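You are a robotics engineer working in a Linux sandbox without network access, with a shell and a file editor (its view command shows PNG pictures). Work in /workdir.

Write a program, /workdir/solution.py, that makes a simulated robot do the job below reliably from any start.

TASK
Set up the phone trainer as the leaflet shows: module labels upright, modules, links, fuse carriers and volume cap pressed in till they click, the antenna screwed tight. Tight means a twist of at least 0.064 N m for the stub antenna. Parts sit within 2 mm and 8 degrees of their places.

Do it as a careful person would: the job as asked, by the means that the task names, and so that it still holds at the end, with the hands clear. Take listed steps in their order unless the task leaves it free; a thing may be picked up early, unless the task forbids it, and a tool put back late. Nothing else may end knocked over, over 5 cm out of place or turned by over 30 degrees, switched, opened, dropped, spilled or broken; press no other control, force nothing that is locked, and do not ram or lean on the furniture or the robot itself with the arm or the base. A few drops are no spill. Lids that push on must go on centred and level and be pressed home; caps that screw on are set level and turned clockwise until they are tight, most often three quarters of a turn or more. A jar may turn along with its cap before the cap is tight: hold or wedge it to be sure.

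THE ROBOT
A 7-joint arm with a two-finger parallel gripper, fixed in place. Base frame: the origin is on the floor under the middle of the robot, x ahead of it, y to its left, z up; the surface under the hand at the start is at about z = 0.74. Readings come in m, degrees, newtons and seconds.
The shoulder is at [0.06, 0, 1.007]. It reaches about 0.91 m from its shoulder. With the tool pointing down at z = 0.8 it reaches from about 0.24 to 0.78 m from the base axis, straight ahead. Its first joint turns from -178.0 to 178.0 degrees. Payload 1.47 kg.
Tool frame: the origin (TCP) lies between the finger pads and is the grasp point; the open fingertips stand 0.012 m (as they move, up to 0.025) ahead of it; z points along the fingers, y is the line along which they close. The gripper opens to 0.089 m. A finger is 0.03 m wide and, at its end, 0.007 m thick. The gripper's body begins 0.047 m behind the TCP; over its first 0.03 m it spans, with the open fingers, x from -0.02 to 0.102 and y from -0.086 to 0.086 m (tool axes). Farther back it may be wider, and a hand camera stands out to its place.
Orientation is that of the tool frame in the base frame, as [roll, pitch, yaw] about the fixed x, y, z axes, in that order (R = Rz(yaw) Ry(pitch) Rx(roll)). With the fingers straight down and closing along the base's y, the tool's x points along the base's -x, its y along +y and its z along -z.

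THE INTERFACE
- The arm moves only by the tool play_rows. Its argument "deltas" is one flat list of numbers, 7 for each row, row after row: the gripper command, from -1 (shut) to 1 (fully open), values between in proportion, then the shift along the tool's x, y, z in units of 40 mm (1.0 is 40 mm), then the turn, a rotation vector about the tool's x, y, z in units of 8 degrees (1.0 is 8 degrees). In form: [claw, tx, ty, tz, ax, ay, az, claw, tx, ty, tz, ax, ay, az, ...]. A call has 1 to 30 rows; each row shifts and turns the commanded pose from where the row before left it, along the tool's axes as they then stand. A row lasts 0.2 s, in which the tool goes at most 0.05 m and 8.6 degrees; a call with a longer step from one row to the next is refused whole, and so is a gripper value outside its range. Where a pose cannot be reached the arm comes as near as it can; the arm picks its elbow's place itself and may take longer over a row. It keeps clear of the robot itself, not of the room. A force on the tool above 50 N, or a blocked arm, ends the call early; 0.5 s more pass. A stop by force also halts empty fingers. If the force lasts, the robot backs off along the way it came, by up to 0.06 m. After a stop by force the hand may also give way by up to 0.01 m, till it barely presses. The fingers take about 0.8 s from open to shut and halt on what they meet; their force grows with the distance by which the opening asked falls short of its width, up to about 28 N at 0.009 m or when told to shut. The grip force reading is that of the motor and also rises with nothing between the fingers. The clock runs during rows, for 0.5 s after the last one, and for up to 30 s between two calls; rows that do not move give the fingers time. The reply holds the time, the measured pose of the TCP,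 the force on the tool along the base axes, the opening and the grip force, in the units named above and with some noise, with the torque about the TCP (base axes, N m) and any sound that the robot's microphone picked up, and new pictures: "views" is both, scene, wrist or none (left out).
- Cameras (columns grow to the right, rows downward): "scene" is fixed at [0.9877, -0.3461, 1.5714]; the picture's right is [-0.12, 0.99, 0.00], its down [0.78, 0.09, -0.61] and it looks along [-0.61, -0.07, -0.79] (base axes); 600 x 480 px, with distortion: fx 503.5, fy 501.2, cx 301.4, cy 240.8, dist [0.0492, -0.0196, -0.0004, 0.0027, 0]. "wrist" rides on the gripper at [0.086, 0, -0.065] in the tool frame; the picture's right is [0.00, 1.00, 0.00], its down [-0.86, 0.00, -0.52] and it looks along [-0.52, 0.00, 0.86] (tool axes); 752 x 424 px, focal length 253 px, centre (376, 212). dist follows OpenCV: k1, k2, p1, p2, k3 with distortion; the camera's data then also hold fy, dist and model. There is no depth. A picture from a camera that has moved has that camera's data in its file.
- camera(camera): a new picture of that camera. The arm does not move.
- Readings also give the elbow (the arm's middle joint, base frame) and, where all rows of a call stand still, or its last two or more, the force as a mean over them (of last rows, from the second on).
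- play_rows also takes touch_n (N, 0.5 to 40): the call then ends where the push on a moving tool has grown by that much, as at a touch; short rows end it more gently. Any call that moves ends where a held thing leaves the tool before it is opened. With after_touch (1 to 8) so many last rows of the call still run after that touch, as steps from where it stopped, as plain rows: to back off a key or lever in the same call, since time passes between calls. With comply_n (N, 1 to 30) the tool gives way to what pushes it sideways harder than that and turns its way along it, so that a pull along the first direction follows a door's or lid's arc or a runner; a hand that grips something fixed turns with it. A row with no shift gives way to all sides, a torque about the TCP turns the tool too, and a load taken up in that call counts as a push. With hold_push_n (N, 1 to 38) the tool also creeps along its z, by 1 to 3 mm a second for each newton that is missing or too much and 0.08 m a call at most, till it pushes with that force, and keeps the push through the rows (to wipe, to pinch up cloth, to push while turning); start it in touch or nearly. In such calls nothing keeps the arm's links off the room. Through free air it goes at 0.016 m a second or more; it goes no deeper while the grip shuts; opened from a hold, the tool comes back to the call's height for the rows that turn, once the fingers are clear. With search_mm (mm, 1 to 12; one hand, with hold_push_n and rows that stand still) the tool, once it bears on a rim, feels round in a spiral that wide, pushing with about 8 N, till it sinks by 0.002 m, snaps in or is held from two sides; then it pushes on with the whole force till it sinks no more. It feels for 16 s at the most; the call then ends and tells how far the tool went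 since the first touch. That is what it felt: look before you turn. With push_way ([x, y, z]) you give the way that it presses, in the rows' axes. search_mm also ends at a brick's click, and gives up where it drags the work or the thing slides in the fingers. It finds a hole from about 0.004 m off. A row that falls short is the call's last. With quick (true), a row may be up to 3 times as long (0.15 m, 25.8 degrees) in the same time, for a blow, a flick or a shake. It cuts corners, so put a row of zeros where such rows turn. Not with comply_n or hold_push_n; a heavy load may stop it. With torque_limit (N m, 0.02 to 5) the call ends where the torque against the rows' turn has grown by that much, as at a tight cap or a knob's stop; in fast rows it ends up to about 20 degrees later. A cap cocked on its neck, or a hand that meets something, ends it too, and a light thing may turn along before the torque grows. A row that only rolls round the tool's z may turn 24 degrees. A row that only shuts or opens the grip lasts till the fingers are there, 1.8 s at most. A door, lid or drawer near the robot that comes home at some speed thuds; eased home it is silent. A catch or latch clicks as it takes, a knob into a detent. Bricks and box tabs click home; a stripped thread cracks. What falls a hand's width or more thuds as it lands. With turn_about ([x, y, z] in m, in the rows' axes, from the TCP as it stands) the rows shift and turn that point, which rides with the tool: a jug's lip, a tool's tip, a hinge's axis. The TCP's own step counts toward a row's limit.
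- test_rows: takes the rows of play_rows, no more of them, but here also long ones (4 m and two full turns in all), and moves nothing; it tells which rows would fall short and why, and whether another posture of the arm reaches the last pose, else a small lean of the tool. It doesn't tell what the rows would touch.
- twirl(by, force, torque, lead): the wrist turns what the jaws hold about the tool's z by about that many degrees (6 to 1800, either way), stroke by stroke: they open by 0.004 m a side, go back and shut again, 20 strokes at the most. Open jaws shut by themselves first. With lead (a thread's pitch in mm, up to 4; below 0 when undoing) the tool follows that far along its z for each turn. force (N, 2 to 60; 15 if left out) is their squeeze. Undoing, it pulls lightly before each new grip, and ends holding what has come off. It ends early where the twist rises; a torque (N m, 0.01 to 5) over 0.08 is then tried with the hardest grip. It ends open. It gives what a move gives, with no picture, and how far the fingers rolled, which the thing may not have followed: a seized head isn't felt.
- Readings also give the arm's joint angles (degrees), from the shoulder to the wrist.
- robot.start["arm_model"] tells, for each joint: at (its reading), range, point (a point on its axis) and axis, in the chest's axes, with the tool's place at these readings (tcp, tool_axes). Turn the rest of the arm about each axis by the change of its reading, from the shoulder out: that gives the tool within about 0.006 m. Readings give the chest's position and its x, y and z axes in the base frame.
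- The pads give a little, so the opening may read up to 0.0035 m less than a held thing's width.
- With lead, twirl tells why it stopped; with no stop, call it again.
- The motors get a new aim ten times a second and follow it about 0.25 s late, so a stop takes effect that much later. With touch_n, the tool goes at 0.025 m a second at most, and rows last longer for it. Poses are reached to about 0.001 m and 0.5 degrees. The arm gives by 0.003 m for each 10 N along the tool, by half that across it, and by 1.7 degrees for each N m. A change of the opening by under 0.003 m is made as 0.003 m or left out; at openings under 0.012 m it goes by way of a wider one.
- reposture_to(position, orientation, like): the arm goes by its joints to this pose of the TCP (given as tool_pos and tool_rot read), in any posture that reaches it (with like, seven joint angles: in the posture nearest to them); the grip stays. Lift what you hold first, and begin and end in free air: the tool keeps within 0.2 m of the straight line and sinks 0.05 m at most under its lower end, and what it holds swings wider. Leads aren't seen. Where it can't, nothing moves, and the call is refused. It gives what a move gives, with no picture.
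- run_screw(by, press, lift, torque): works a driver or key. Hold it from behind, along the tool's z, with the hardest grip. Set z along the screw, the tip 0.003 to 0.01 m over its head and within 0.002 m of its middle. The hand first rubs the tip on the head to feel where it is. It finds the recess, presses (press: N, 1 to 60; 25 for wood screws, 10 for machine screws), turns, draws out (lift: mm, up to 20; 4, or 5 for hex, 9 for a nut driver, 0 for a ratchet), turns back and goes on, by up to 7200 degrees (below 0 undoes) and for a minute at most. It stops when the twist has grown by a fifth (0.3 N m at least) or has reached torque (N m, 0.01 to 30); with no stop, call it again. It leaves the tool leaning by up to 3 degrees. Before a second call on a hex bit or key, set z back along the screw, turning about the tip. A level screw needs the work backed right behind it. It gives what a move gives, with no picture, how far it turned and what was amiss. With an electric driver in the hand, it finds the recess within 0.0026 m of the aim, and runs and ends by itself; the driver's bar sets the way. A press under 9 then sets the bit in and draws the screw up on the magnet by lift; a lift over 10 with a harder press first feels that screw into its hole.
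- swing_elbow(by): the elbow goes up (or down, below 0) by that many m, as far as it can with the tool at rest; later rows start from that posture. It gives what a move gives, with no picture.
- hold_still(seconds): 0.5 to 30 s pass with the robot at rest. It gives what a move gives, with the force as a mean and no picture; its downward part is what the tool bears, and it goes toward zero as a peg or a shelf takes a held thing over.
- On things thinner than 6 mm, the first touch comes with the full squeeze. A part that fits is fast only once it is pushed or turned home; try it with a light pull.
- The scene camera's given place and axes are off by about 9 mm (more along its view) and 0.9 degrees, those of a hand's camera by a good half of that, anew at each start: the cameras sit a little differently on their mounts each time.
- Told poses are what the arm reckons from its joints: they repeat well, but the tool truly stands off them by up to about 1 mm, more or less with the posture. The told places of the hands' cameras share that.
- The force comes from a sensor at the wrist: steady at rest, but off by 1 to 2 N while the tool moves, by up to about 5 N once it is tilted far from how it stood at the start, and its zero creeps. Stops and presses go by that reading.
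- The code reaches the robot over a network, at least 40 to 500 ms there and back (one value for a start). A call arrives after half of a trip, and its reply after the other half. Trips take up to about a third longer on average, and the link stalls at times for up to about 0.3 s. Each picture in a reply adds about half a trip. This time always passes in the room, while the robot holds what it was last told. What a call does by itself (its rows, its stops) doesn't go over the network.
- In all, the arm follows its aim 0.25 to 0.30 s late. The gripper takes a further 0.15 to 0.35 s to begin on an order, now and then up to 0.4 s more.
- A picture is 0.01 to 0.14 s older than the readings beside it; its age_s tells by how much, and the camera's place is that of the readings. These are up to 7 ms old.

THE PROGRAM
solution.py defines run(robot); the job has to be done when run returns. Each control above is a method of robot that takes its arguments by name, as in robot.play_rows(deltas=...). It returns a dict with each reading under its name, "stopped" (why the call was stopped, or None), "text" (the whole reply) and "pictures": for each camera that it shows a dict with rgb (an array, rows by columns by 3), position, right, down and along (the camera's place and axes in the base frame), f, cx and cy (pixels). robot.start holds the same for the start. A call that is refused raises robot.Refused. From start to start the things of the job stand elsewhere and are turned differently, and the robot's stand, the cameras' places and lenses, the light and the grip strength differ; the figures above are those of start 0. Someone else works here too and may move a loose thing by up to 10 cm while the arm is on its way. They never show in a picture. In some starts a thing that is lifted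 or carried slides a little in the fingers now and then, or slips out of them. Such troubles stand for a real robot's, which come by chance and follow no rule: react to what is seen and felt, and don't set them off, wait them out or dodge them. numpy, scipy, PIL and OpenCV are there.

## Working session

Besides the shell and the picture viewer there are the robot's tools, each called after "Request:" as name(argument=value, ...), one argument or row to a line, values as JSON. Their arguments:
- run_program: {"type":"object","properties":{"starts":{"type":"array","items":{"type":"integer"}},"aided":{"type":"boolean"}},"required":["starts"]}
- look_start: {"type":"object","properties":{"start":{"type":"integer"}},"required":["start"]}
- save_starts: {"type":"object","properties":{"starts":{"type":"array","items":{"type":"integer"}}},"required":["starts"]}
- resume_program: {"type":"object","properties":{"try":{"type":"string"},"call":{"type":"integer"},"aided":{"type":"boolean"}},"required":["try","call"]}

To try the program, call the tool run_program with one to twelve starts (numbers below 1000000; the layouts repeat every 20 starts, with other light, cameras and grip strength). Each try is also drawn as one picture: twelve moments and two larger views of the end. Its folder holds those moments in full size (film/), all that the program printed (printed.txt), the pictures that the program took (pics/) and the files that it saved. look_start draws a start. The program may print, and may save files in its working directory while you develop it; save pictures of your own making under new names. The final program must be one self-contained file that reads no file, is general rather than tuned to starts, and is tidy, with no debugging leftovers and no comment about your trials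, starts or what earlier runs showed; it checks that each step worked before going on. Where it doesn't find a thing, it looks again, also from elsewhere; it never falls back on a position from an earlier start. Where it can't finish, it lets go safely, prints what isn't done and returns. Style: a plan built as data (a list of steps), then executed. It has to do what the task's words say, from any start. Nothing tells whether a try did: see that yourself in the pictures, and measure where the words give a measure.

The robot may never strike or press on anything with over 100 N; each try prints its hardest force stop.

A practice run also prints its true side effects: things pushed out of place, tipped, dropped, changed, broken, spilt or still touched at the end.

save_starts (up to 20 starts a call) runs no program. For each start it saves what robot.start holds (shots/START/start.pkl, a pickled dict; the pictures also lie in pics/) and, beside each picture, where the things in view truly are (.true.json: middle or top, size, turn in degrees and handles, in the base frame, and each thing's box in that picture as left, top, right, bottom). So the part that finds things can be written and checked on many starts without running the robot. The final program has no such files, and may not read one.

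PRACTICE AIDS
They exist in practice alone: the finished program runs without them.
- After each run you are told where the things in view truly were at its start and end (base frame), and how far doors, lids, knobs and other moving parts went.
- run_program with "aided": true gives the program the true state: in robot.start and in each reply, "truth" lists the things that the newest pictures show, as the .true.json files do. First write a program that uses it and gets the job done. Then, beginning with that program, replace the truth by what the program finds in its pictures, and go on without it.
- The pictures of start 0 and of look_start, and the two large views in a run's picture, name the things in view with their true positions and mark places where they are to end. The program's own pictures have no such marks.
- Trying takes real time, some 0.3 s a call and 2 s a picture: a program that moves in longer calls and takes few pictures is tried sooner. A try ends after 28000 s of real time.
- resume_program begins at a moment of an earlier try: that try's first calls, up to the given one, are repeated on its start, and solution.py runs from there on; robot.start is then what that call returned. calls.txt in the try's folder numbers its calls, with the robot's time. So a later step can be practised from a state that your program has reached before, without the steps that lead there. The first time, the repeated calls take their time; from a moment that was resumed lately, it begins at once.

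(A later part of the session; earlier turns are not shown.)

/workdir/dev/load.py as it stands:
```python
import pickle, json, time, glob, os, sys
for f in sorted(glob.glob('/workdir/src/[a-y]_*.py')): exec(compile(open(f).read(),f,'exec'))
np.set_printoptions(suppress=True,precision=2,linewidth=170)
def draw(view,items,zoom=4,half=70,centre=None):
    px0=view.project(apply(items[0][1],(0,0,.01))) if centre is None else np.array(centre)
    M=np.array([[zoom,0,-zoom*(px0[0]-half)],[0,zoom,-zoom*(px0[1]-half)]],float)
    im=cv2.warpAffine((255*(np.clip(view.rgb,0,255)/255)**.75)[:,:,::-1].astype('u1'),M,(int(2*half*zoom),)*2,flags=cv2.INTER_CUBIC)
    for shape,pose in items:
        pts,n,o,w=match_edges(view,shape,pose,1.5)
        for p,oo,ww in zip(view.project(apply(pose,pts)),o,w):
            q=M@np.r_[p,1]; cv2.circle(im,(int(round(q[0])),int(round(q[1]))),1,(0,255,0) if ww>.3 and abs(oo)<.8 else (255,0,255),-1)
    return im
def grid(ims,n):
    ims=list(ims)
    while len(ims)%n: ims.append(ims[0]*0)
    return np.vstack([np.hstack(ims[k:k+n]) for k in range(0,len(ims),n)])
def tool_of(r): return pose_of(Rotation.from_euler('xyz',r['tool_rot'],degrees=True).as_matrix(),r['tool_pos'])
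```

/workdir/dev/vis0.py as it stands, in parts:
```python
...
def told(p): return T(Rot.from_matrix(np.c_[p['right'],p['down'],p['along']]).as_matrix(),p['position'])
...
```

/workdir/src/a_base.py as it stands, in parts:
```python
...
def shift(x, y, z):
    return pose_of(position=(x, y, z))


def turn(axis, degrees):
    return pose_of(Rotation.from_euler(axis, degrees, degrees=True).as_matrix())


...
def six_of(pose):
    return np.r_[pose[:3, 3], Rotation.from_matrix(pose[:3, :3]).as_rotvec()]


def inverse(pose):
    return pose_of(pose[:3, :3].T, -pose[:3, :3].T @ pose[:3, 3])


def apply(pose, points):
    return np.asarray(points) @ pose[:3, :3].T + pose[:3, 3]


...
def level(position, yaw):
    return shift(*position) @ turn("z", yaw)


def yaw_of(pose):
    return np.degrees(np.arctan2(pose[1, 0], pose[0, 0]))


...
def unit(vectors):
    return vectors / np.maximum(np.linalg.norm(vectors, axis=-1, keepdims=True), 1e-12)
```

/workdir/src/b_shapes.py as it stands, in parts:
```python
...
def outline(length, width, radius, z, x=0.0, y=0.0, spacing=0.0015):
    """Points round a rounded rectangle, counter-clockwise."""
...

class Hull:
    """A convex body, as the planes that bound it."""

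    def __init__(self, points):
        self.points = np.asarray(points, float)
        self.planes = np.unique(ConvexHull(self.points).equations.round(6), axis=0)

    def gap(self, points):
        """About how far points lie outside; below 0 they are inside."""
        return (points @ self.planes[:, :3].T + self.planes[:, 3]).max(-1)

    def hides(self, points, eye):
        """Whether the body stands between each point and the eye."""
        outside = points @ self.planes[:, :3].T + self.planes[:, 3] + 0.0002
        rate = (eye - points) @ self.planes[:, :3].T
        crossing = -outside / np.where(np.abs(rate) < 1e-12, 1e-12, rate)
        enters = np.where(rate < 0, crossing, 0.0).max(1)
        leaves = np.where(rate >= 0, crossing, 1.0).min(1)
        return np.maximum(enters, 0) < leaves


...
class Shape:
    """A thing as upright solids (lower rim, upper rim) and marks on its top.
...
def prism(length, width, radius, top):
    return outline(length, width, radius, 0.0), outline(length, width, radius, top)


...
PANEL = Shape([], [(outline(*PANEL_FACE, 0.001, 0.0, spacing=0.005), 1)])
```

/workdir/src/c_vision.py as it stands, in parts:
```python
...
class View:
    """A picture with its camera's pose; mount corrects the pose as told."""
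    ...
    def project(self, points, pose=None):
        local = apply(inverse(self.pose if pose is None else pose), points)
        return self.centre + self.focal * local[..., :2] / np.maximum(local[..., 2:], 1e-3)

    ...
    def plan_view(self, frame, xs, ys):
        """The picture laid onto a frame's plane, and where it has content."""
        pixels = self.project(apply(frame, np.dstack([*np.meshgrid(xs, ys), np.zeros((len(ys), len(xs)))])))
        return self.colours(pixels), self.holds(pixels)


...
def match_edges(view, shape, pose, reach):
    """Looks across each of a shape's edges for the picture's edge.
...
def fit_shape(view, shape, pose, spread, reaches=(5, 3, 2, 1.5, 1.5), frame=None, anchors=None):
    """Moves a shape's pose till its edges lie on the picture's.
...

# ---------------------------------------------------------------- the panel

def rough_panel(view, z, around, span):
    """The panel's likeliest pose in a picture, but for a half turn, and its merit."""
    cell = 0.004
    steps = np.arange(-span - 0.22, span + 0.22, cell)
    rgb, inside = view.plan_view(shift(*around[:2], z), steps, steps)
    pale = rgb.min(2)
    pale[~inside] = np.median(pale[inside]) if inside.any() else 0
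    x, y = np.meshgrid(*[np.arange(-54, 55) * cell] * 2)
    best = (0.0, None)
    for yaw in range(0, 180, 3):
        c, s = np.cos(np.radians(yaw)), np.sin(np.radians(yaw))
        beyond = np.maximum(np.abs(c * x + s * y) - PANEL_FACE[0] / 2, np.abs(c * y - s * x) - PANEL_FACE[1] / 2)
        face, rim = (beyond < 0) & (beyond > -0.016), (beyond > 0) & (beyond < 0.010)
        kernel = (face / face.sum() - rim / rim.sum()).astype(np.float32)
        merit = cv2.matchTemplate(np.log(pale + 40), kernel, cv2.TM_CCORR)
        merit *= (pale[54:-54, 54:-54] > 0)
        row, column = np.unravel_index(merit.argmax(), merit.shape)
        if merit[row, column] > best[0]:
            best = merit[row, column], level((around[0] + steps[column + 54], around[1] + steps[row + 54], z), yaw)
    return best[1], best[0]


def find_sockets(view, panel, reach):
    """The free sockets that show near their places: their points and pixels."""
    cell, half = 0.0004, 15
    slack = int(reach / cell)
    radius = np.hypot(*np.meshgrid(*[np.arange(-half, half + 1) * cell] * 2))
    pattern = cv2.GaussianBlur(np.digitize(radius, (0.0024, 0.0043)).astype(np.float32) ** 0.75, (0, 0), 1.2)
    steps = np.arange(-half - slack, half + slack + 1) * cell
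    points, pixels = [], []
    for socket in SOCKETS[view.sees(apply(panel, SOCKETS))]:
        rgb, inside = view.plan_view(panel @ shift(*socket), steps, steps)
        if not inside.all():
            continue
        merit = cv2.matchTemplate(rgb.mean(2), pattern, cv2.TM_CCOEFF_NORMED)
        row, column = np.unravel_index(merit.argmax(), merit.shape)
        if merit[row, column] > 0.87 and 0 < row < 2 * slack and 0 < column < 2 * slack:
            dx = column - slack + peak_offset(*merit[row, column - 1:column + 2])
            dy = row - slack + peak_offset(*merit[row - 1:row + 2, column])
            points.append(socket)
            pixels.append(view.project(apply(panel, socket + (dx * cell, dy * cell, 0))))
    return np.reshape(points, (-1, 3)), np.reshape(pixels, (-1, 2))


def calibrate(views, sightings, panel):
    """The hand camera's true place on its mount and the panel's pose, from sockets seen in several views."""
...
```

View /workdir/dev/a.png

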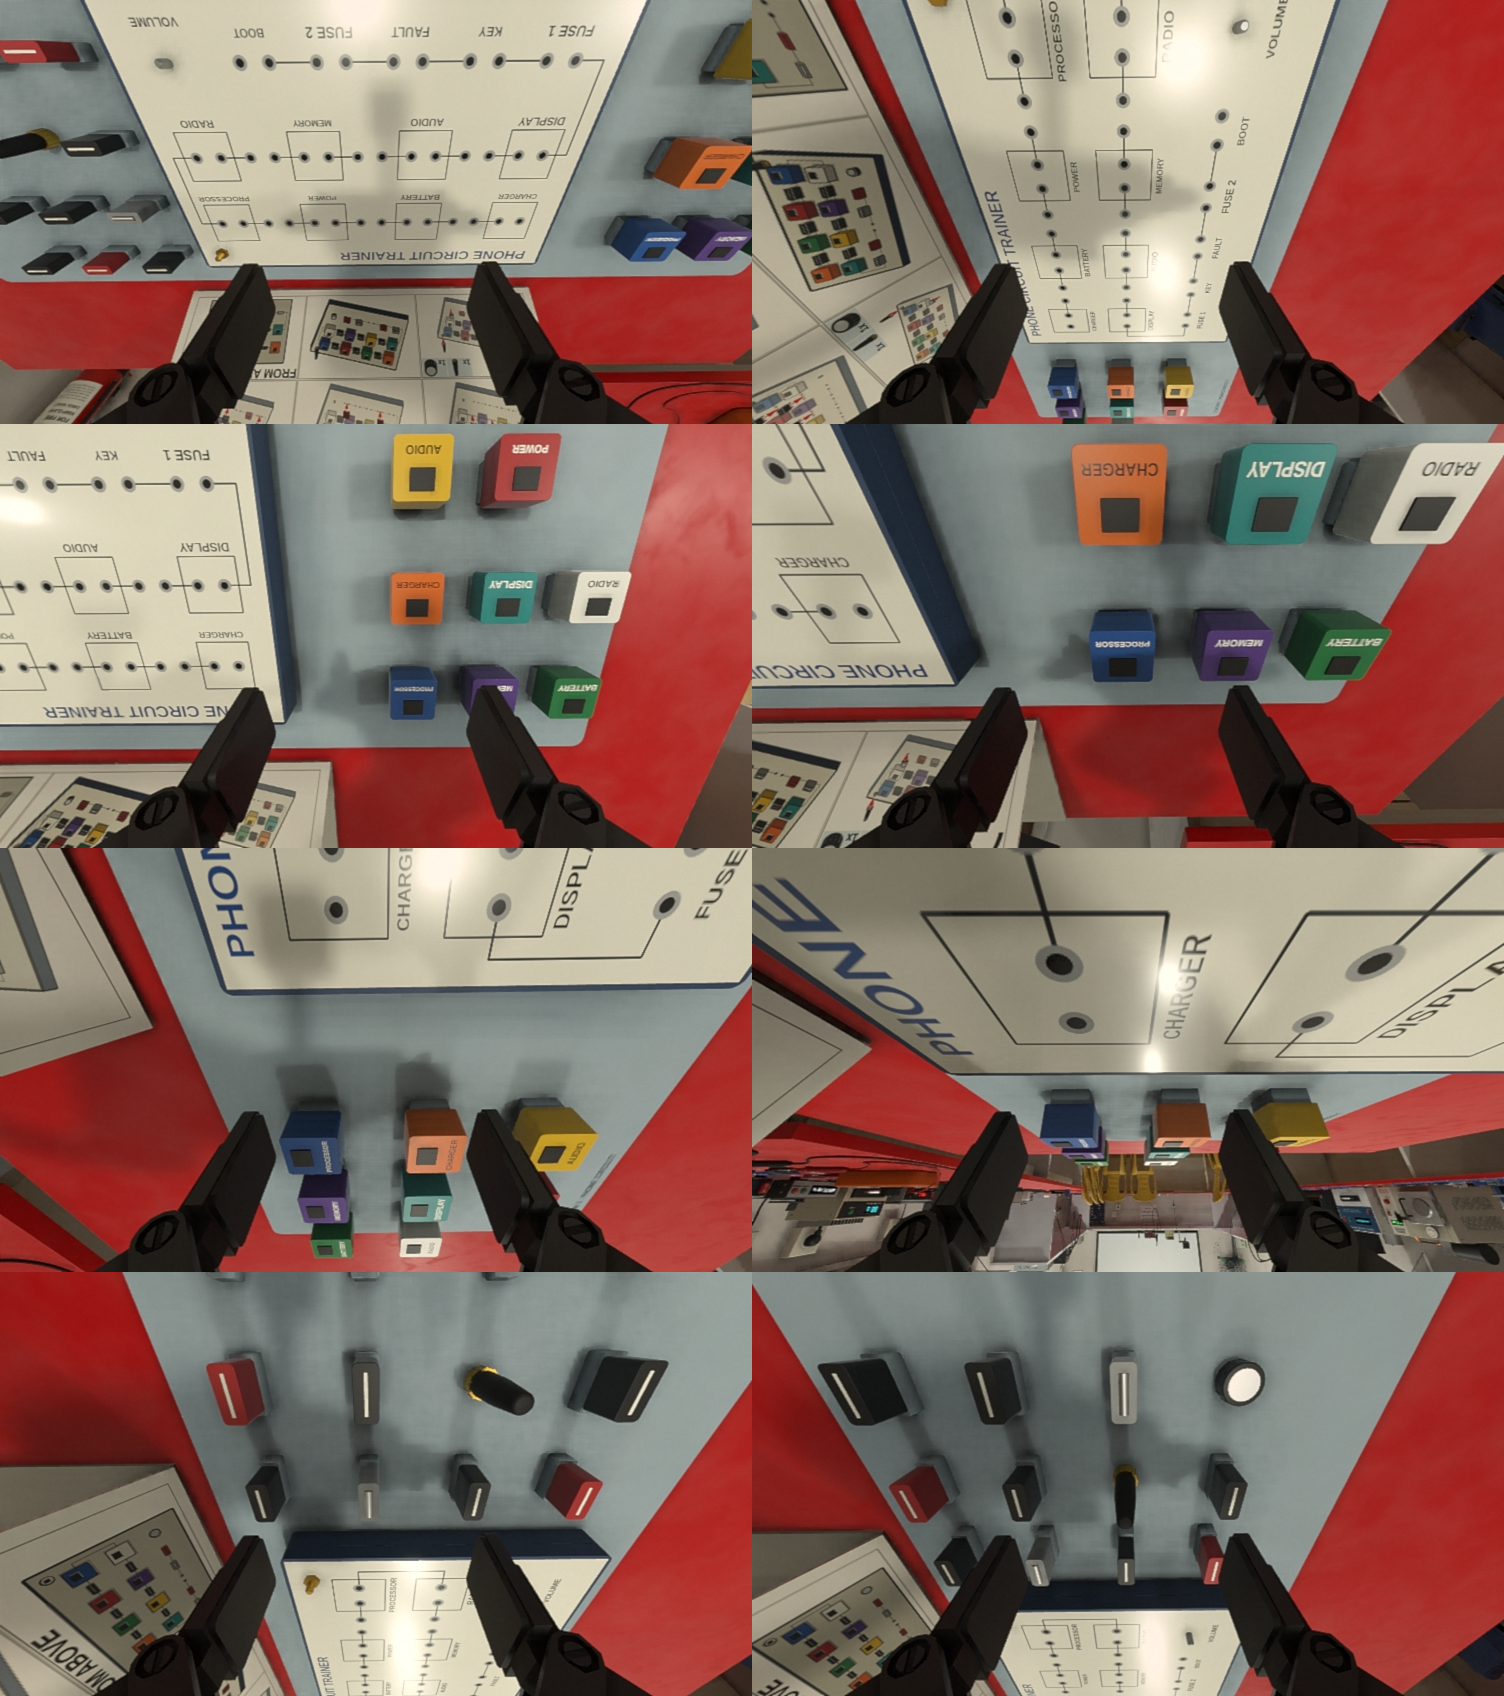

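View /workdir/dev/b.png

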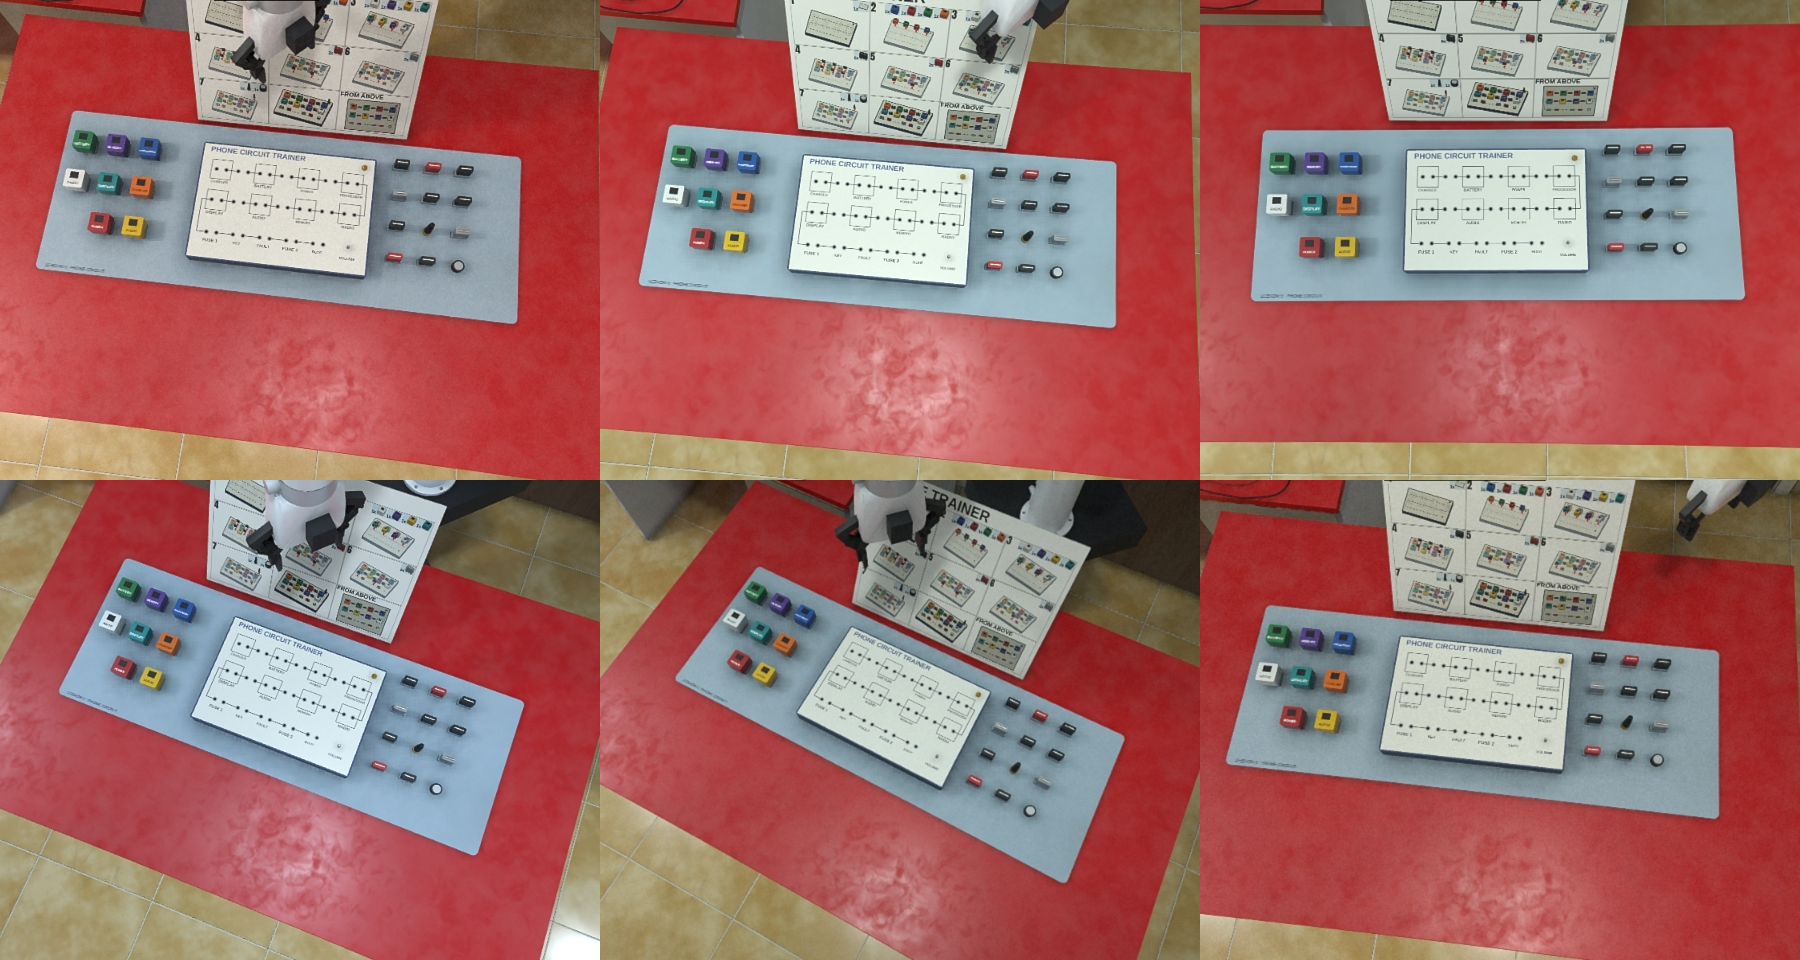

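```bash
cd /workdir; python - <<'E'
import re
s=open('src/c_vision.py').read()
a=s.index('def rough_panel'); b=s.index('def find_sockets')
new='''def find_panel(view, z, around, span):
    """The panel's pose in a picture, but for a half turn, or None."""
    found = scan(view, shift(*around[:2], z), (span, span), 0.004, sides(*PANEL_FACE, 1), range(0, 180, 3))
    if not found or found[0][0] < 0.6:
        return None
    pose, support = fit_shape(view, PANEL, found[0][1], (0.01, 0.01, 0.005, 0.3, 0.3, 3), (6, 4, 2, 1.5))
    return level(pose[:3, 3], yaw_of(pose)) if support > 0.5 else None


'''
s=s[:a]+new+s[b:]
scan='''def scan(view, frame, spans, cell, pattern, yaws):
    """Slides and turns a pattern of straight edges over a frame's plane.

    Gives the places where all of the edges show, as (merit, pose), best first.
    """
    margin = int(max(np.hypot(*end) for edge in pattern for end in edge[:2]) / cell) + 2
    columns, rows = (int(span / cell) for span in spans)
    rgb, inside = view.plan_view(frame, *(np.arange(-n - margin, n + margin + 1) * cell for n in (columns, rows)))
    gy, gx = np.gradient(cv2.GaussianBlur(np.log(rgb + 40), (0, 0), 0.8), axis=(0, 1))
    energy = (gx ** 2 + gy ** 2).mean(2) + 0.02 ** 2
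    pale_x, pale_y = gx[..., :2].mean(2), gy[..., :2].mean(2)
    xx, xy, yy = ((a * b).mean(2) / energy for a, b in ((gx, gx), (gx, gy), (gy, gy)))
    merits = []
    for yaw in yaws:
        rotation, total = turn("z", yaw)[:2, :2], 0.0
        for start, end, sign in pattern:
            nx, ny = (float(value) for value in rotation @ unit(end - start)[::-1] * 1.0)
            ny, nx = (float(value) for value in rotation @ unit(end - start) * (1, -1))
            if sign:
                rise = np.maximum(sign * (nx * pale_x + ny * pale_y), 0)
                response = rise ** 2 / (pale_x ** 2 + pale_y ** 2 + 0.02 ** 2)
            else:
                response = nx * nx * xx + 2 * nx * ny * xy + ny * ny * yy
            response = np.where(inside, response, np.float32(0.3))
            count = int(np.clip(np.linalg.norm(end - start) / cell / 2, 2, 12))
            spots = np.round(np.linspace(start, end, count + 2)[1:-1] @ rotation.T / cell).astype(int) + margin
            seen = sum(response[y:y + 2 * rows + 1, x:x + 2 * columns + 1] for x, y in spots) / count
            total = total + np.log(0.1 + 0.9 * seen)
        merits.append(np.exp(total / len(pattern)))
    best, turned = np.max(merits, 0), np.argmax(merits, 0)
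    peaks = np.argwhere((best == cv2.dilate(best, np.ones((margin, margin)))) & (best > 0.45))
    return sorted(((best[y, x], frame @ level(((x - columns) * cell, (y - rows) * cell, 0), yaws[turned[y, x]]))
                   for y, x in peaks), key=lambda found: -found[0])


'''
scan=scan.replace('''            nx, ny = (float(value) for value in rotation @ unit(end - start)[::-1] * 1.0)\n''','')
a=s.index('# ---------------------------------------------------------------- the panel')
s=s[:a]+scan+s[a:]
open('src/c_vision.py','w').write(s)
s=open('src/b_shapes.py').read()
a=s.index('class Hull')
s=s[:a]+'''def polygon(corners, sign):
    """Straight edges (start, end, sign) through corners, counter-clockwise; the sign is as for a Shape's marks."""
    return [(start, end, sign) for start, end in zip(corners, np.roll(corners, -1, 0))]


def sides(length, width, sign, y=0.0):
    return polygon(np.array([(1, 1), (-1, 1), (-1, -1), (1, -1)]) * (length / 2, width / 2) + (0, y), sign)


def octagon(radius, sign):
    angles = np.radians(np.arange(0, 360, 45))
    return polygon(1.07 * radius * np.c_[np.cos(angles), np.sin(angles)], sign)


'''+s[a:]
open('src/b_shapes.py','w').write(s)
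E
cat > dev/t1.py <<'E'
exec(open('dev/load.py').read())
for s in range(20):
    d=pickle.load(open(f'shots/{s}/start.pkl','rb')); t=json.load(open(f'shots/{s}/pics/000_scene.true.json'))['things'][0]
    v=View(d['pictures']['scene']); t0=time.time()
    f=scan(v,shift(.3,-.3,.77),(.6,.6),.004,sides(*PANEL_FACE,1),range(0,180,3))
    p=find_panel(v,.77,(.3,-.3),.6)
    print(s,np.array([x[0] for x in f[:3]]),(f[0][1][:2,3]-t['centre'][:2])*1e3,None if p is None else ((p[:3,3]-t['centre'])*1e3,round(yaw_of(p)-t['yaw'],1)),round(time.time()-t0,2))
S=pickle.load(open('runs/004_start3/shots.pkl','rb'))
vs=[View(S[k]['pictures']['wrist']) for k in ('c0','c1','c2','c3','c4','c5','c6','c7')]
for v in vs:
    f=scan(v,shift(.42,-.49,.77),(.1,.1),.004,sides(*PANEL_FACE,1),range(0,180,3))
    p=find_panel(v,.77,(.42,-.49),.1)
    print(np.array([x[0] for x in f[:3]]),f[0][1][:3,3]*1e3 if f else None,None if p is None else (p[:3,3]*1e3,yaw_of(p),len(find_sockets(v,p,.006)[0])))
E
python dev/t1.py
```

```text
0 [0.99 0.55 0.55] [1. 8.] (array([2.01, 8.37, 7.63]), np.float64(-0.2)) 0.56
1 [0.99 0.63 0.63] [-14.  12.] (array([-8.46, 10.1 , 19.7 ]), np.float64(0.6)) 0.48
2 [0.97 0.72 0.64] [-13.  15.] (array([-7.75, 11.32, 20.02]), np.float64(-0.1)) 0.47
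3 [0.99 0.59 0.58] [ -6. -12.] (array([ -3.83, -12.76,  11.24]), np.float64(0.4)) 0.46
4 [0.99 0.67 0.65] [-2. -4.] (array([ 0.66, -6.93, 12.68]), np.float64(-0.1)) 0.54
5 [0.98 0.64 0.55] [10.  0.] (array([15.14, -4.76, 22.3 ]), np.float64(0.5)) 0.52
6 [0.98 0.67 0.55] [-6. -4.] (array([ 2.43, -1.49, 13.5 ]), np.float64(0.3)) 0.5
7 [0.99 0.68 0.61] [-7.  8.] (array([-2.62,  5.11, 17.53]), np.float64(0.8)) 0.5
8 [0.98 0.62 0.57] [-7.  6.] (array([ 0.35,  2.82, 21.85]), np.float64(-0.7)) 0.48
9 [0.98 0.58 0.57] [-22.   0.] (array([-10.27,  -0.47,  16.29]), np.float64(-0.3)) 0.48
10 [0.96 0.6  0.56] [ 2. -4.] (array([ 8.22, -5.26, 15.58]), np.float64(-1.0)) 0.48
11 [0.99 0.63 0.57] [-10.   4.] (array([-8.68,  1.8 ,  6.55]), np.float64(0.5)) 0.48
12 [0.99 0.59 0.59] [-2.  8.] (array([ 0.66,  3.48, 12.52]), np.float64(0.4)) 0.5
13 [0.99 0.59 0.59] [-6.  0.] (array([-5.08, -1.86, 11.88]), np.float64(-0.4)) 0.52
14 [0.99 0.65 0.55] [-10.  16.] (array([-9.86, 14.95,  6.65]), np.float64(0.4)) 0.5
15 [0.99 0.64 0.58] [10. -4.] (array([12.48, -6.06, 13.08]), np.float64(0.6)) 0.52
16 [0.98 0.66 0.56] [ 6. -4.] (array([ 3.44, -3.24, -1.7 ]), np.float64(-0.3)) 0.53
17 [0.99 0.63 0.55] [ 6. 12.] (array([ 6.8 , 12.94,  2.23]), np.float64(-0.1)) 0.54
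18 [0.99 0.59 0.58] [18. -8.] (array([18.22, -7.06, 10.05]), np.float64(-0.5)) 0.51
19 [0.99 0.62 0.61] [-10.  32.] (array([-8.3 , 29.59,  9.93]), np.float64(-0.9)) 0.53
[0.74] [ 416. -478.  770.] (array([ 417.74, -482.12,  772.97]), np.float64(45.33523721657665), 38)
[0.74] [ 420. -482.  770.] (array([ 417.99, -483.18,  773.  ]), np.float64(45.38924283648109), 26)
[0.67] [ 416. -478.  770.] (array([ 417.17, -481.01,  772.99]), np.float64(45.315287206263136), 28)
[0.7] [ 412. -482.  770.] (array([ 413.6 , -480.65,  772.98]), np.float64(45.31514489787388), 36)
[0.67] [ 412. -478.  770.] (array([ 413.26, -477.14,  768.11]), np.float64(45.43716220556996), 29)
[0.7] [ 416. -486.  770.] (array([ 415.81, -487.27,  772.67]), np.float64(45.30735025028947), 35)
[0.64] [ 416. -486.  770.] (array([ 415.18, -486.93,  772.61]), np.float64(45.445124524951595), 34)
[0.63] [ 416. -478.  770.] (array([ 416.9 , -482.32,  772.94]), np.float64(45.33594305588316), 25)
```

```bash
cd /workdir; cat > dev/t3.py <<'E'
exec(open('dev/load.py').read())
S=pickle.load(open('runs/004_start3/shots.pkl','rb'))
vs=[View(S[k]['pictures']['wrist']) for k in ('c0','c1','c2','c3','c4','c5','c6')]
p=find_panel(vs[0],.77,(.42,-.49),.1)
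sight=[find_sockets(v,p,.006) for v in vs]; print([len(x[0]) for x in sight])
for sel in ([0,1,2,3,4,5,6],[0,1,2,3,5],[0,1,3,5],[0,1,2,4,6],[1,2,3,4,5]):
    t0=time.time(); mount,pp,e=calibrate([vs[k] for k in sel],[sight[k] for k in sel],p); print(sel,six_of(mount)*1e3,pp[:3,3]*1e3,yaw_of(pp),e,time.time()-t0)
mount,pp,e=calibrate(vs,sight,p); pickle.dump((mount,pp),open('dev/cal3b.pkl','wb'))
for v in vs:
    v.pose=v.told@mount
    q,su=fit_shape(v,PANEL,pp,(.002,.002,.001,.1,.1,.3),(3,2,1.5),anchors=find_sockets(v,pp,.002))
    print(six_of(inverse(pp)@q)*1e3,su)
pats={'module':(sides(.036,.036,0)+sides(.016,.013,-1,.006),range(0,360,6),.034),
 'link':(sides(.027,.012,0)+sides(.022,.003,1)[::2],range(0,180,5),.033),
 'fuse carrier':(sides(.027,.012,0)+sides(.022,.004,0)[::2],range(0,180,5),.033),
 'volume cap':(octagon(.0083,1)+octagon(.011,0),[0],.015),
 'antenna':(octagon(.005,-1),[0],.052)}
for k,u in (('m0',-.33),('m1',-.33),('m2',-.33),('l0',.28),('l1',.28),('l2',.28),('c0',.28)):
    v=View(S[k]['pictures']['wrist'],mount); print(k,apply(inverse(pp),v.eye))
    for name,(pat,yaws,h) in pats.items():
        t0=time.time(); f=scan(v,pp@shift(u,0,h-.029),(.14,.16),.001,pat,yaws)
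        print('  ',name,round(time.time()-t0,2),' '.join('%.2f(%d,%d,%d)'%(m,*(inverse(pp)@q)[:2,3]*1e3,yaw_of(inverse(pp)@q)) for m,q in f[:14]))
E
python dev/t3.py
```

```text
[38, 26, 28, 36, 32, 30, 24]
[0, 1, 2, 3, 4, 5, 6] [ 2.17  0.75 -2.13 -5.93  4.08  9.3 ] [ 414.35 -483.84  775.04] 44.944998347441725 0.039205744993552116 0.3180198669433594
[0, 1, 2, 3, 5] [ 2.17  0.85 -2.21 -6.21  4.16  9.2 ] [ 414.34 -483.79  775.21] 44.95285398928867 0.03622220912129137 0.1548783779144287
[0, 1, 3, 5] [ 2.09  0.78 -2.08 -6.26  4.48  8.72] [ 414.33 -483.82  775.08] 44.97750513782811 0.0357555460597041 0.11174249649047852
[0, 1, 2, 4, 6] [ 2.18  0.72 -2.21 -6.32  4.09  9.48] [ 414.35 -483.88  775.12] 44.93458004266878 0.03827904459731713 0.16910028457641602
[1, 2, 3, 4, 5] [ 2.33  0.74 -2.09 -5.96  3.03 10.2 ] [ 414.36 -483.84  775.06] 44.875766529155655 0.04024828716836737 0.14705562591552734
[-0.   -0.18  0.15 -0.6  -0.43  0.02] 0.9673202614379085
[ 0.02 -0.35  0.4  -1.81 -0.12 -0.46] 0.8545454545454545
[0.19 0.05 0.01 0.28 0.12 0.33] 1.0
[ 0.13 -0.36  0.36 -1.4  -1.07  0.06] 0.7806134874806847
[-0.07 -0.34  0.26 -1.16 -1.28 -0.4 ] 0.7943716273438185
[ 0.13 -0.21  0.13 -0.85 -0.29  0.06] 0.7896275959848668
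[ 0.08 -0.12 -0.29 -0.74  0.32  0.6 ] 0.7897859858904245
m0 [-0.24 -0.02  0.18]
   module 0.39 0.98(-273,-70,0) 0.97(-402,9,0) 0.96(-273,9,0) 0.95(-337,-71,0) 0.93(-337,8,0) 0.93(-401,89,0) 0.90(-273,89,0) 0.54(-315,65,-48) 0.53(-310,9,0) 0.52(-363,7,-174) 0.49(-377,83,-18) 0.48(-336,84,-102) 0.48(-273,-90,180)
   link 0.17 0.66(-276,2,0) 0.65(-268,-55,0) 0.65(-340,-83,0) 0.63(-405,4,0) 0.63(-278,-55,0) 0.62(-335,-2,0) 0.60(-398,80,170) 0.60(-276,-77,0) 0.60(-346,-1,0) 0.60(-278,-5,0) 0.60(-406,80,9) 0.59(-399,-5,0) 0.59(-333,-55,0) 0.57(-298,78,90)
   fuse carrier 0.15 0.73(-340,-85,0) 0.71(-312,7,90) 0.69(-363,6,90) 0.69(-276,-85,0) 0.68(-312,-62,105) 0.68(-274,-48,0) 0.68(-322,-47,175) 0.67(-361,74,90) 0.66(-338,-3,0) 0.66(-403,83,0) 0.66(-278,-5,0) 0.64(-415,94,95) 0.64(-250,78,90) 0.63(-405,4,0)
   volume cap 0.03 0.46(-376,110,0) 0.46(-408,88,0)
   antenna 0.02 0.70(-270,11,0) 0.61(-259,-44,0) 0.61(-270,-60,0) 0.60(-280,-44,0) 0.59(-386,12,0) 0.55(-301,57,0) 0.54(-352,-4,0) 0.52(-301,64,0) 0.51(-307,12,0) 0.51(-322,71,0) 0.50(-306,-2,0) 0.50(-258,57,0) 0.49(-352,10,0) 0.48(-325,-60,0)
m1 [-0.27  0.    0.12]
   module 0.35 0.97(-272,8,0) 0.96(-401,9,0) 0.94(-401,89,0) 0.92(-337,8,0) 0.91(-337,89,0) 0.90(-272,89,0) 0.51(-310,9,0) 0.50(-270,70,-168) 0.48(-366,8,-96) 0.48(-272,-9,180) 0.47(-400,-9,180) 0.46(-307,70,66)
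   link 0.17 0.72(-338,78,0) 0.66(-405,4,0) 0.62(-406,78,0) 0.62(-208,151,85) 0.62(-277,78,0) 0.61(-277,4,0) 0.59(-335,1,0) 0.59(-363,73,85) 0.58(-397,81,175) 0.57(-269,-5,0) 0.57(-277,-5,0) 0.56(-272,63,0) 0.55(-296,74,100) 0.54(-354,14,100)
   fuse carrier 0.15 0.77(-360,8,90) 0.71(-360,72,90) 0.71(-338,78,0) 0.69(-277,84,9) 0.67(-311,8,90) 0.66(-406,83,0) 0.66(-397,77,0) 0.66(-405,4,0) 0.65(-415,96,95) 0.65(-208,151,85) 0.65(-344,2,175) 0.63(-335,-3,0) 0.61(-287,15,95) 0.60(-350,94,109)
   volume cap 0.03 0.52(-334,90,0) 0.50(-304,6,0) 0.50(-284,89,0) 0.47(-262,90,0) 0.45(-302,77,0)
   antenna 0.02 0.63(-273,14,0) 0.63(-307,16,0) 0.58(-347,1,0) 0.56(-379,14,0) 0.56(-335,98,0) 0.54(-210,97,0) 0.54(-384,14,0) 0.51(-308,-1,0) 0.50(-348,12,0) 0.49(-290,18,0) 0.47(-393,-11,0) 0.47(-265,54,0) 0.46(-306,67,0) 0.46(-379,81,0)
m2 [-0.13  0.05  0.11]
   module 0.34 0.96(-274,9,0) 0.94(-403,8,0) 0.90(-273,-72,0) 0.89(-338,8,0) 0.88(-403,89,0) 0.87(-338,89,0) 0.76(-273,89,0) 0.51(-354,-109,-78) 0.50(-240,81,168) 0.49(-301,15,5) 0.48(-366,85,-5) 0.46(-300,86,0) 0.46(-236,20,-72) 0.46(-366,11,-174)
   link 0.16 0.67(-231,81,90) 0.66(-341,78,0) 0.65(-409,78,0) 0.64(-278,-79,0) 0.64(-409,-6,0) 0.61(-271,-58,0) 0.60(-354,14,90) 0.59(-280,-6,0) 0.59(-291,-112,0) 0.58(-419,14,95) 0.58(-229,19,90) 0.58(-328,-111,0) 0.57(-316,-111,0) 0.57(-278,-87,0)
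   fuse carrier 0.12 0.78(-227,81,90) 0.71(-278,-82,0) 0.70(-229,19,95) 0.70(-341,82,0) 0.69(-288,-76,95) 0.69(-404,82,0) 0.68(-354,14,90) 0.67(-418,94,100) 0.66(-342,31,0) 0.65(-409,-6,0) 0.65(-230,-42,100) 0.64(-340,-4,0) 0.63(-288,94,90) 0.63(-270,-58,175)
   volume cap 0.03 0.68(-400,-142,0) 0.55(-367,-102,0) 0.48(-386,81,0) 0.46(-437,87,0)
   antenna 0.02 0.69(-257,33,0) 0.67(-250,-46,0) 0.66(-299,33,0) 0.64(-217,-18,0) 0.61(-312,-78,0) 0.58(-356,-113,0) 0.58(-358,19,0) 0.56(-362,20,0) 0.55(-301,87,0) 0.53(-213,-31,0) 0.53(-221,106,0) 0.53(-248,19,0) 0.52(-355,87,0) 0.52(-221,-6,0)
l0 [0.3  0.05 0.12]
   module 0.35 0.53(188,120,5) 0.52(221,-53,-102) 0.52(280,-55,-84) 0.51(212,120,174) 0.49(153,100,180) 0.48(270,-6,-90) 0.47(223,5,-126) 0.47(229,101,-41) 0.47(247,47,42) 0.46(277,106,126)
   link 0.16 0.97(277,-70,0) 0.94(277,114,0) 0.92(216,-70,0) 0.86(217,-8,175) 0.86(216,114,0) 0.79(278,53,4) 0.73(217,52,0) 0.65(283,-43,0) 0.62(234,-44,0) 0.58(154,49,90) 0.52(177,157,0) 0.52(237,7,170) 0.51(230,-5,29) 0.51(282,99,0)
   fuse carrier 0.14 0.97(277,-70,0) 0.94(277,114,0) 0.92(216,-70,0) 0.86(217,-8,175) 0.86(216,114,0) 0.83(283,-41,0) 0.78(278,53,4) 0.76(235,-41,0) 0.75(279,-3,65) 0.74(217,52,0) 0.66(154,49,90) 0.64(240,-1,29) 0.61(147,96,160) 0.60(240,107,145)
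   volume cap 0.03 0.46(329,109,0) 0.46(140,113,0) 0.45(196,60,0) 0.45(140,-15,0)
   antenna 0.02 0.77(175,86,0) 0.71(247,97,0) 0.70(253,53,0) 0.69(247,8,0) 0.67(152,59,0) 0.67(167,59,0) 0.65(295,55,0) 0.64(281,1,0) 0.62(247,52,0) 0.62(278,-5,0) 0.62(166,10,0) 0.61(287,14,0) 0.58(152,10,0) 0.58(206,115,0)
l1 [ 0.36 -0.01  0.12]
   module 0.32 0.53(340,98,84) 0.51(288,-58,-126) 0.50(342,38,0) 0.48(253,47,-162) 0.48(248,61,5) 0.46(246,-74,180) 0.46(244,89,-23) 0.45(287,98,96)
   link 0.16 0.95(337,114,0) 0.92(216,-70,0) 0.92(216,52,0) 0.92(217,-9,0) 0.91(277,114,0) 0.87(337,53,0) 0.85(216,114,175) 0.85(337,-9,175) 0.84(276,-70,0) 0.84(277,52,0) 0.69(342,86,0) 0.61(243,86,0) 0.59(296,87,4) 0.58(248,-70,0)
   fuse carrier 0.14 0.95(337,114,0) 0.93(217,52,0) 0.93(216,-70,0) 0.92(217,-9,0) 0.92(337,-8,0) 0.91(277,114,0) 0.87(337,53,0) 0.85(217,114,0) 0.84(276,-70,0) 0.84(277,52,0) 0.73(343,86,4) 0.67(300,-62,35) 0.66(243,46,160) 0.65(244,-7,4)
   volume cap 0.03 0.93(336,-70,0) 0.56(188,62,0) 0.51(201,63,0) 0.49(343,-8,0) 0.47(326,-8,0) 0.47(188,-79,0)
   antenna 0.02 0.75(277,31,0) 0.71(307,37,0) 0.69(178,48,0) 0.69(144,48,0) 0.68(144,-2,0) 0.67(163,48,0) 0.66(178,-2,0) 0.65(162,-2,0) 0.64(257,40,0) 0.63(349,-45,0) 0.62(306,-53,0) 0.60(215,149,0) 0.59(257,-9,0) 0.59(264,-8,0)
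l2 [ 0.41 -0.03  0.13]
   module 0.34 0.60(301,-71,5) 0.48(354,-62,-48) 0.48(227,127,-84) 0.48(247,115,96) 0.48(343,37,-59) 0.47(240,-75,0) 0.47(320,75,48) 0.47(238,-144,-84) 0.45(346,100,-174) 0.45(237,-160,-156)
   link 0.15 0.96(216,-70,0) 0.94(217,-9,0) 0.93(337,114,0) 0.90(278,114,0) 0.89(217,52,0) 0.89(338,53,0) 0.84(276,-70,4) 0.68(337,-9,0) 0.65(351,83,0) 0.62(225,131,150) 0.58(229,119,150) 0.56(226,150,4) 0.55(305,84,0) 0.54(252,135,29)
   fuse carrier 0.14 0.96(216,-70,0) 0.94(217,-9,0) 0.93(337,114,0) 0.90(278,114,0) 0.90(217,52,0) 0.89(338,53,0) 0.83(276,-70,4) 0.73(352,83,4) 0.69(360,-68,50) 0.69(252,134,24) 0.69(337,-9,0) 0.66(227,134,160) 0.66(244,-63,9) 0.65(244,-11,175)
   volume cap 0.03 0.89(337,-69,0) 0.59(183,64,0) 0.58(182,-76,0) 0.56(234,136,0) 0.50(196,67,0) 0.49(183,-4,0) 0.49(195,-75,0) 0.47(255,137,0) 0.46(263,138,0) 0.45(229,-159,0)
   antenna 0.02 0.71(366,-55,0) 0.71(288,-54,0) 0.64(277,-59,0) 0.63(243,113,0) 0.61(316,-15,0) 0.61(320,-59,0) 0.59(263,-13,0) 0.59(370,-14,0) 0.59(264,-63,0) 0.58(313,-63,0) 0.57(331,65,0) 0.55(288,-10,0) 0.55(268,-129,0) 0.54(337,-86,0)
c0 [-0.   -0.07  0.19]
   module 0.37 0.50(271,39,-84) 0.47(178,41,180) 0.47(150,92,78) 0.47(300,35,78) 0.47(177,-76,0) 0.47(307,108,-90) 0.46(289,97,-102) 0.46(218,37,-90)
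   link 0.15 0.89(216,-10,4) 0.89(275,113,4) 0.87(276,51,4) 0.84(216,114,0) 0.84(336,113,0) 0.82(216,-71,4) 0.66(185,86,0) 0.61(217,52,4) 0.59(146,45,90) 0.58(235,86,0) 0.58(235,33,175) 0.57(148,99,55) 0.55(182,-66,24) 0.55(292,87,175)
   fuse carrier 0.14 0.89(275,113,4) 0.89(216,-9,4) 0.87(276,51,4) 0.84(216,114,0) 0.84(336,113,0) 0.82(216,-71,4) 0.67(185,86,170) 0.65(146,45,90) 0.64(182,-66,24) 0.63(149,97,45) 0.63(234,31,175) 0.62(235,86,0) 0.62(216,48,0) 0.61(230,-16,130)
   volume cap 0.03 
   antenna 0.02 0.77(156,-70,0) 0.75(154,-21,0) 0.69(155,28,0) 0.67(247,23,0) 0.67(246,72,0) 0.67(201,25,0) 0.67(200,72,0) 0.64(218,-21,0) 0.63(264,30,0) 0.62(169,-70,0) 0.61(214,30,0) 0.61(264,79,0) 0.60(168,-20,0) 0.58(175,35,0)
```

```bash
cd /workdir; cat > dev/dims.py <<'E'
exec(open('dev/load.py').read())
mount,pp=pickle.load(open('dev/cal3b.pkl','rb'))
S=pickle.load(open('runs/004_start3/shots.pkl','rb')); S5=pickle.load(open('runs/005_start3/shots.pkl','rb')); S6=pickle.load(open('runs/006_start3/shots.pkl','rb'))
print(S5.keys(),S6.keys())
V=lambda r: View(r['pictures']['wrist'],mount)
def run(name,mk,d0,places,views,zs):
    d=np.array(d0,float); poses=[pp@shift(u/1e3,v/1e3,zs) for u,v in places]; n=len(places); nd=len(d)
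    for it in range(6):
        shape=mk(d/1e3); A=[];b=[];w=[]
        for i,pose in enumerate(poses):
            for j,v in enumerate(views):
                if np.linalg.norm(v.eye-pose[:3,3])>.22: continue
                pts,nr,o,ww=match_edges(v,shape,pose,3 if it<2 else 1.5)
                if len(pts)<30 or np.mean((ww>.3)&(abs(o)<1.5))<.55: continue
                top=d[2]/1e3; mark=pts[:,2]>top+1e-5; body=~mark; X=pts*1e3; Z=np.zeros(len(pts))
                D=[np.c_[X[:,0]/d[0]*body,Z,Z],np.c_[Z,X[:,1]/d[1]*body,Z],np.c_[Z,Z,X[:,2]/d[2]*body+mark],np.c_[X[:,0]/d[3]*mark,Z,Z],np.c_[Z,(X[:,1]-d[5])/d[4]*mark,Z],np.c_[Z,mark,Z],np.c_[Z,Z,mark]]
                px=v.project(apply(pose,pts)); f=lambda dd:np.sum((v.project(apply(pose,pts+dd*1e-4))-px)*nr,1)*10
                row=np.zeros((len(pts),nd+1+3*n+3*len(views)))
                for k in range(nd): row[:,k]=f(D[k])
                row[:,nd]=f(np.array([0,0,1.]))
                row[:,nd+1+3*i]=f(np.array([1.,0,0])); row[:,nd+2+3*i]=f(np.array([0,1.,0])); row[:,nd+3+3*i]=f(np.c_[-pts[:,1],pts[:,0],Z]*17.45)
                for k in range(3): row[:,nd+1+3*n+3*j+k]=f(np.eye(3)[k])
                A.append(row);b.append(o);w.append(ww)
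        A=np.vstack(A);b=np.concatenate(b);w=np.concatenate(w); x=np.zeros(A.shape[1])
        reg=np.r_[np.full(nd+1+3*n,.05),np.full(3*len(views),30.)]
        for k in range(6):
            t=w/(1+((A@x-b)/(1.2 if it<2 else .5))**2)**2; x=np.linalg.solve(A.T@(t[:,None]*A)+np.diag(reg),A.T@(t*b))
        d+=x[:nd]; d[6]=max(d[6],.05); poses=[p@level((x[nd+1+3*i]/1e3,x[nd+2+3*i]/1e3,x[nd]/1e3),x[nd+3+3*i]) for i,p in enumerate(poses)]
    print(name,d,'underside',(poses[0][2,3]-pp[2,3])*1e3,'top',(poses[0][2,3]-pp[2,3])*1e3+d[2],'n',len(b),np.median(abs(A@x-b)))
    return shape,poses
mk=lambda r,s:(lambda d:Shape([prism(d[0],d[1],r,d[2])],[(outline(d[3],d[4],.0002,d[2]+d[6],y=d[5]),s)]))
mv=[V(S[k]) for k in('m0','m1','m2','m3','c0','c1')]+[V(S5[k]) for k in S5 if k.startswith(('pre','around'))]
sh,ps=run('module',mk(.003,-1),[36,36,23,16,13,6,.7],[(-273,-70),(-402,9),(-273,9),(-337,-71),(-337,8),(-401,89),(-273,89),(-337,89)],mv,-.018)
ims=[draw(v,[(sh,ps[6])],3,66) for v in mv[1:3]+mv[6:8]]
lv=[V(S[k]) for k in('l0','l1','l2','l3','c0','c1')]+[V(S6[k]) for k in('apre','bpre','cpre','dpre') if k in S6]
sh,ps=run('link',mk(.0025,1),[27,12,22,20,2.2,0,.2],[(277,-70),(277,114),(216,-70),(217,-8),(216,114),(278,53),(337,114),(337,53)],lv,-.018)
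ims+=[draw(v,[(sh,ps[k])],5,39.6) for v,k in((lv[0],0),(lv[0],1),(lv[1],6),(lv[1],2))]
sh,ps=run('fuse',mk(.0025,1),[27,12,22,20,4,0,.5],[(216,52),(337,-9)],lv,-.018)
ims+=[draw(v,[(sh,ps[k])],5,39.6) for v,k in((lv[0],0),(lv[1],1),(lv[2],1),(lv[5],0))]
cv2.imwrite('dev/a.png',grid(ims,4))
E
python dev/dims.py
```

```text
dict_keys(['pre', 'around', 'gripped', 'lifted', 'nest', 'hover', 'home', 'after']) dict_keys(['apre', 'agripped', 'ahover', 'ahome', 'bpre', 'bgripped', 'bhover', 'cpre', 'cgripped', 'chover', 'chome', 'dpre', 'dgripped', 'dhover', 'dset'])
module [36.15 35.94 23.52 16.06 13.05  6.05  0.7 ] underside -18.404484199014192 top 5.112501356397903 n 3795 0.25499884526044975
link [26.76 11.72 21.2  19.33  2.23  0.01  0.5 ] underside -17.951328837470303 top 3.2490143871900443 n 4204 0.16104304824494559
fuse [27.21 11.92 21.05 16.81  1.94 -0.28  1.09] underside -17.752504536495795 top 3.299121288200954 n 1085 0.18904114875911643
```

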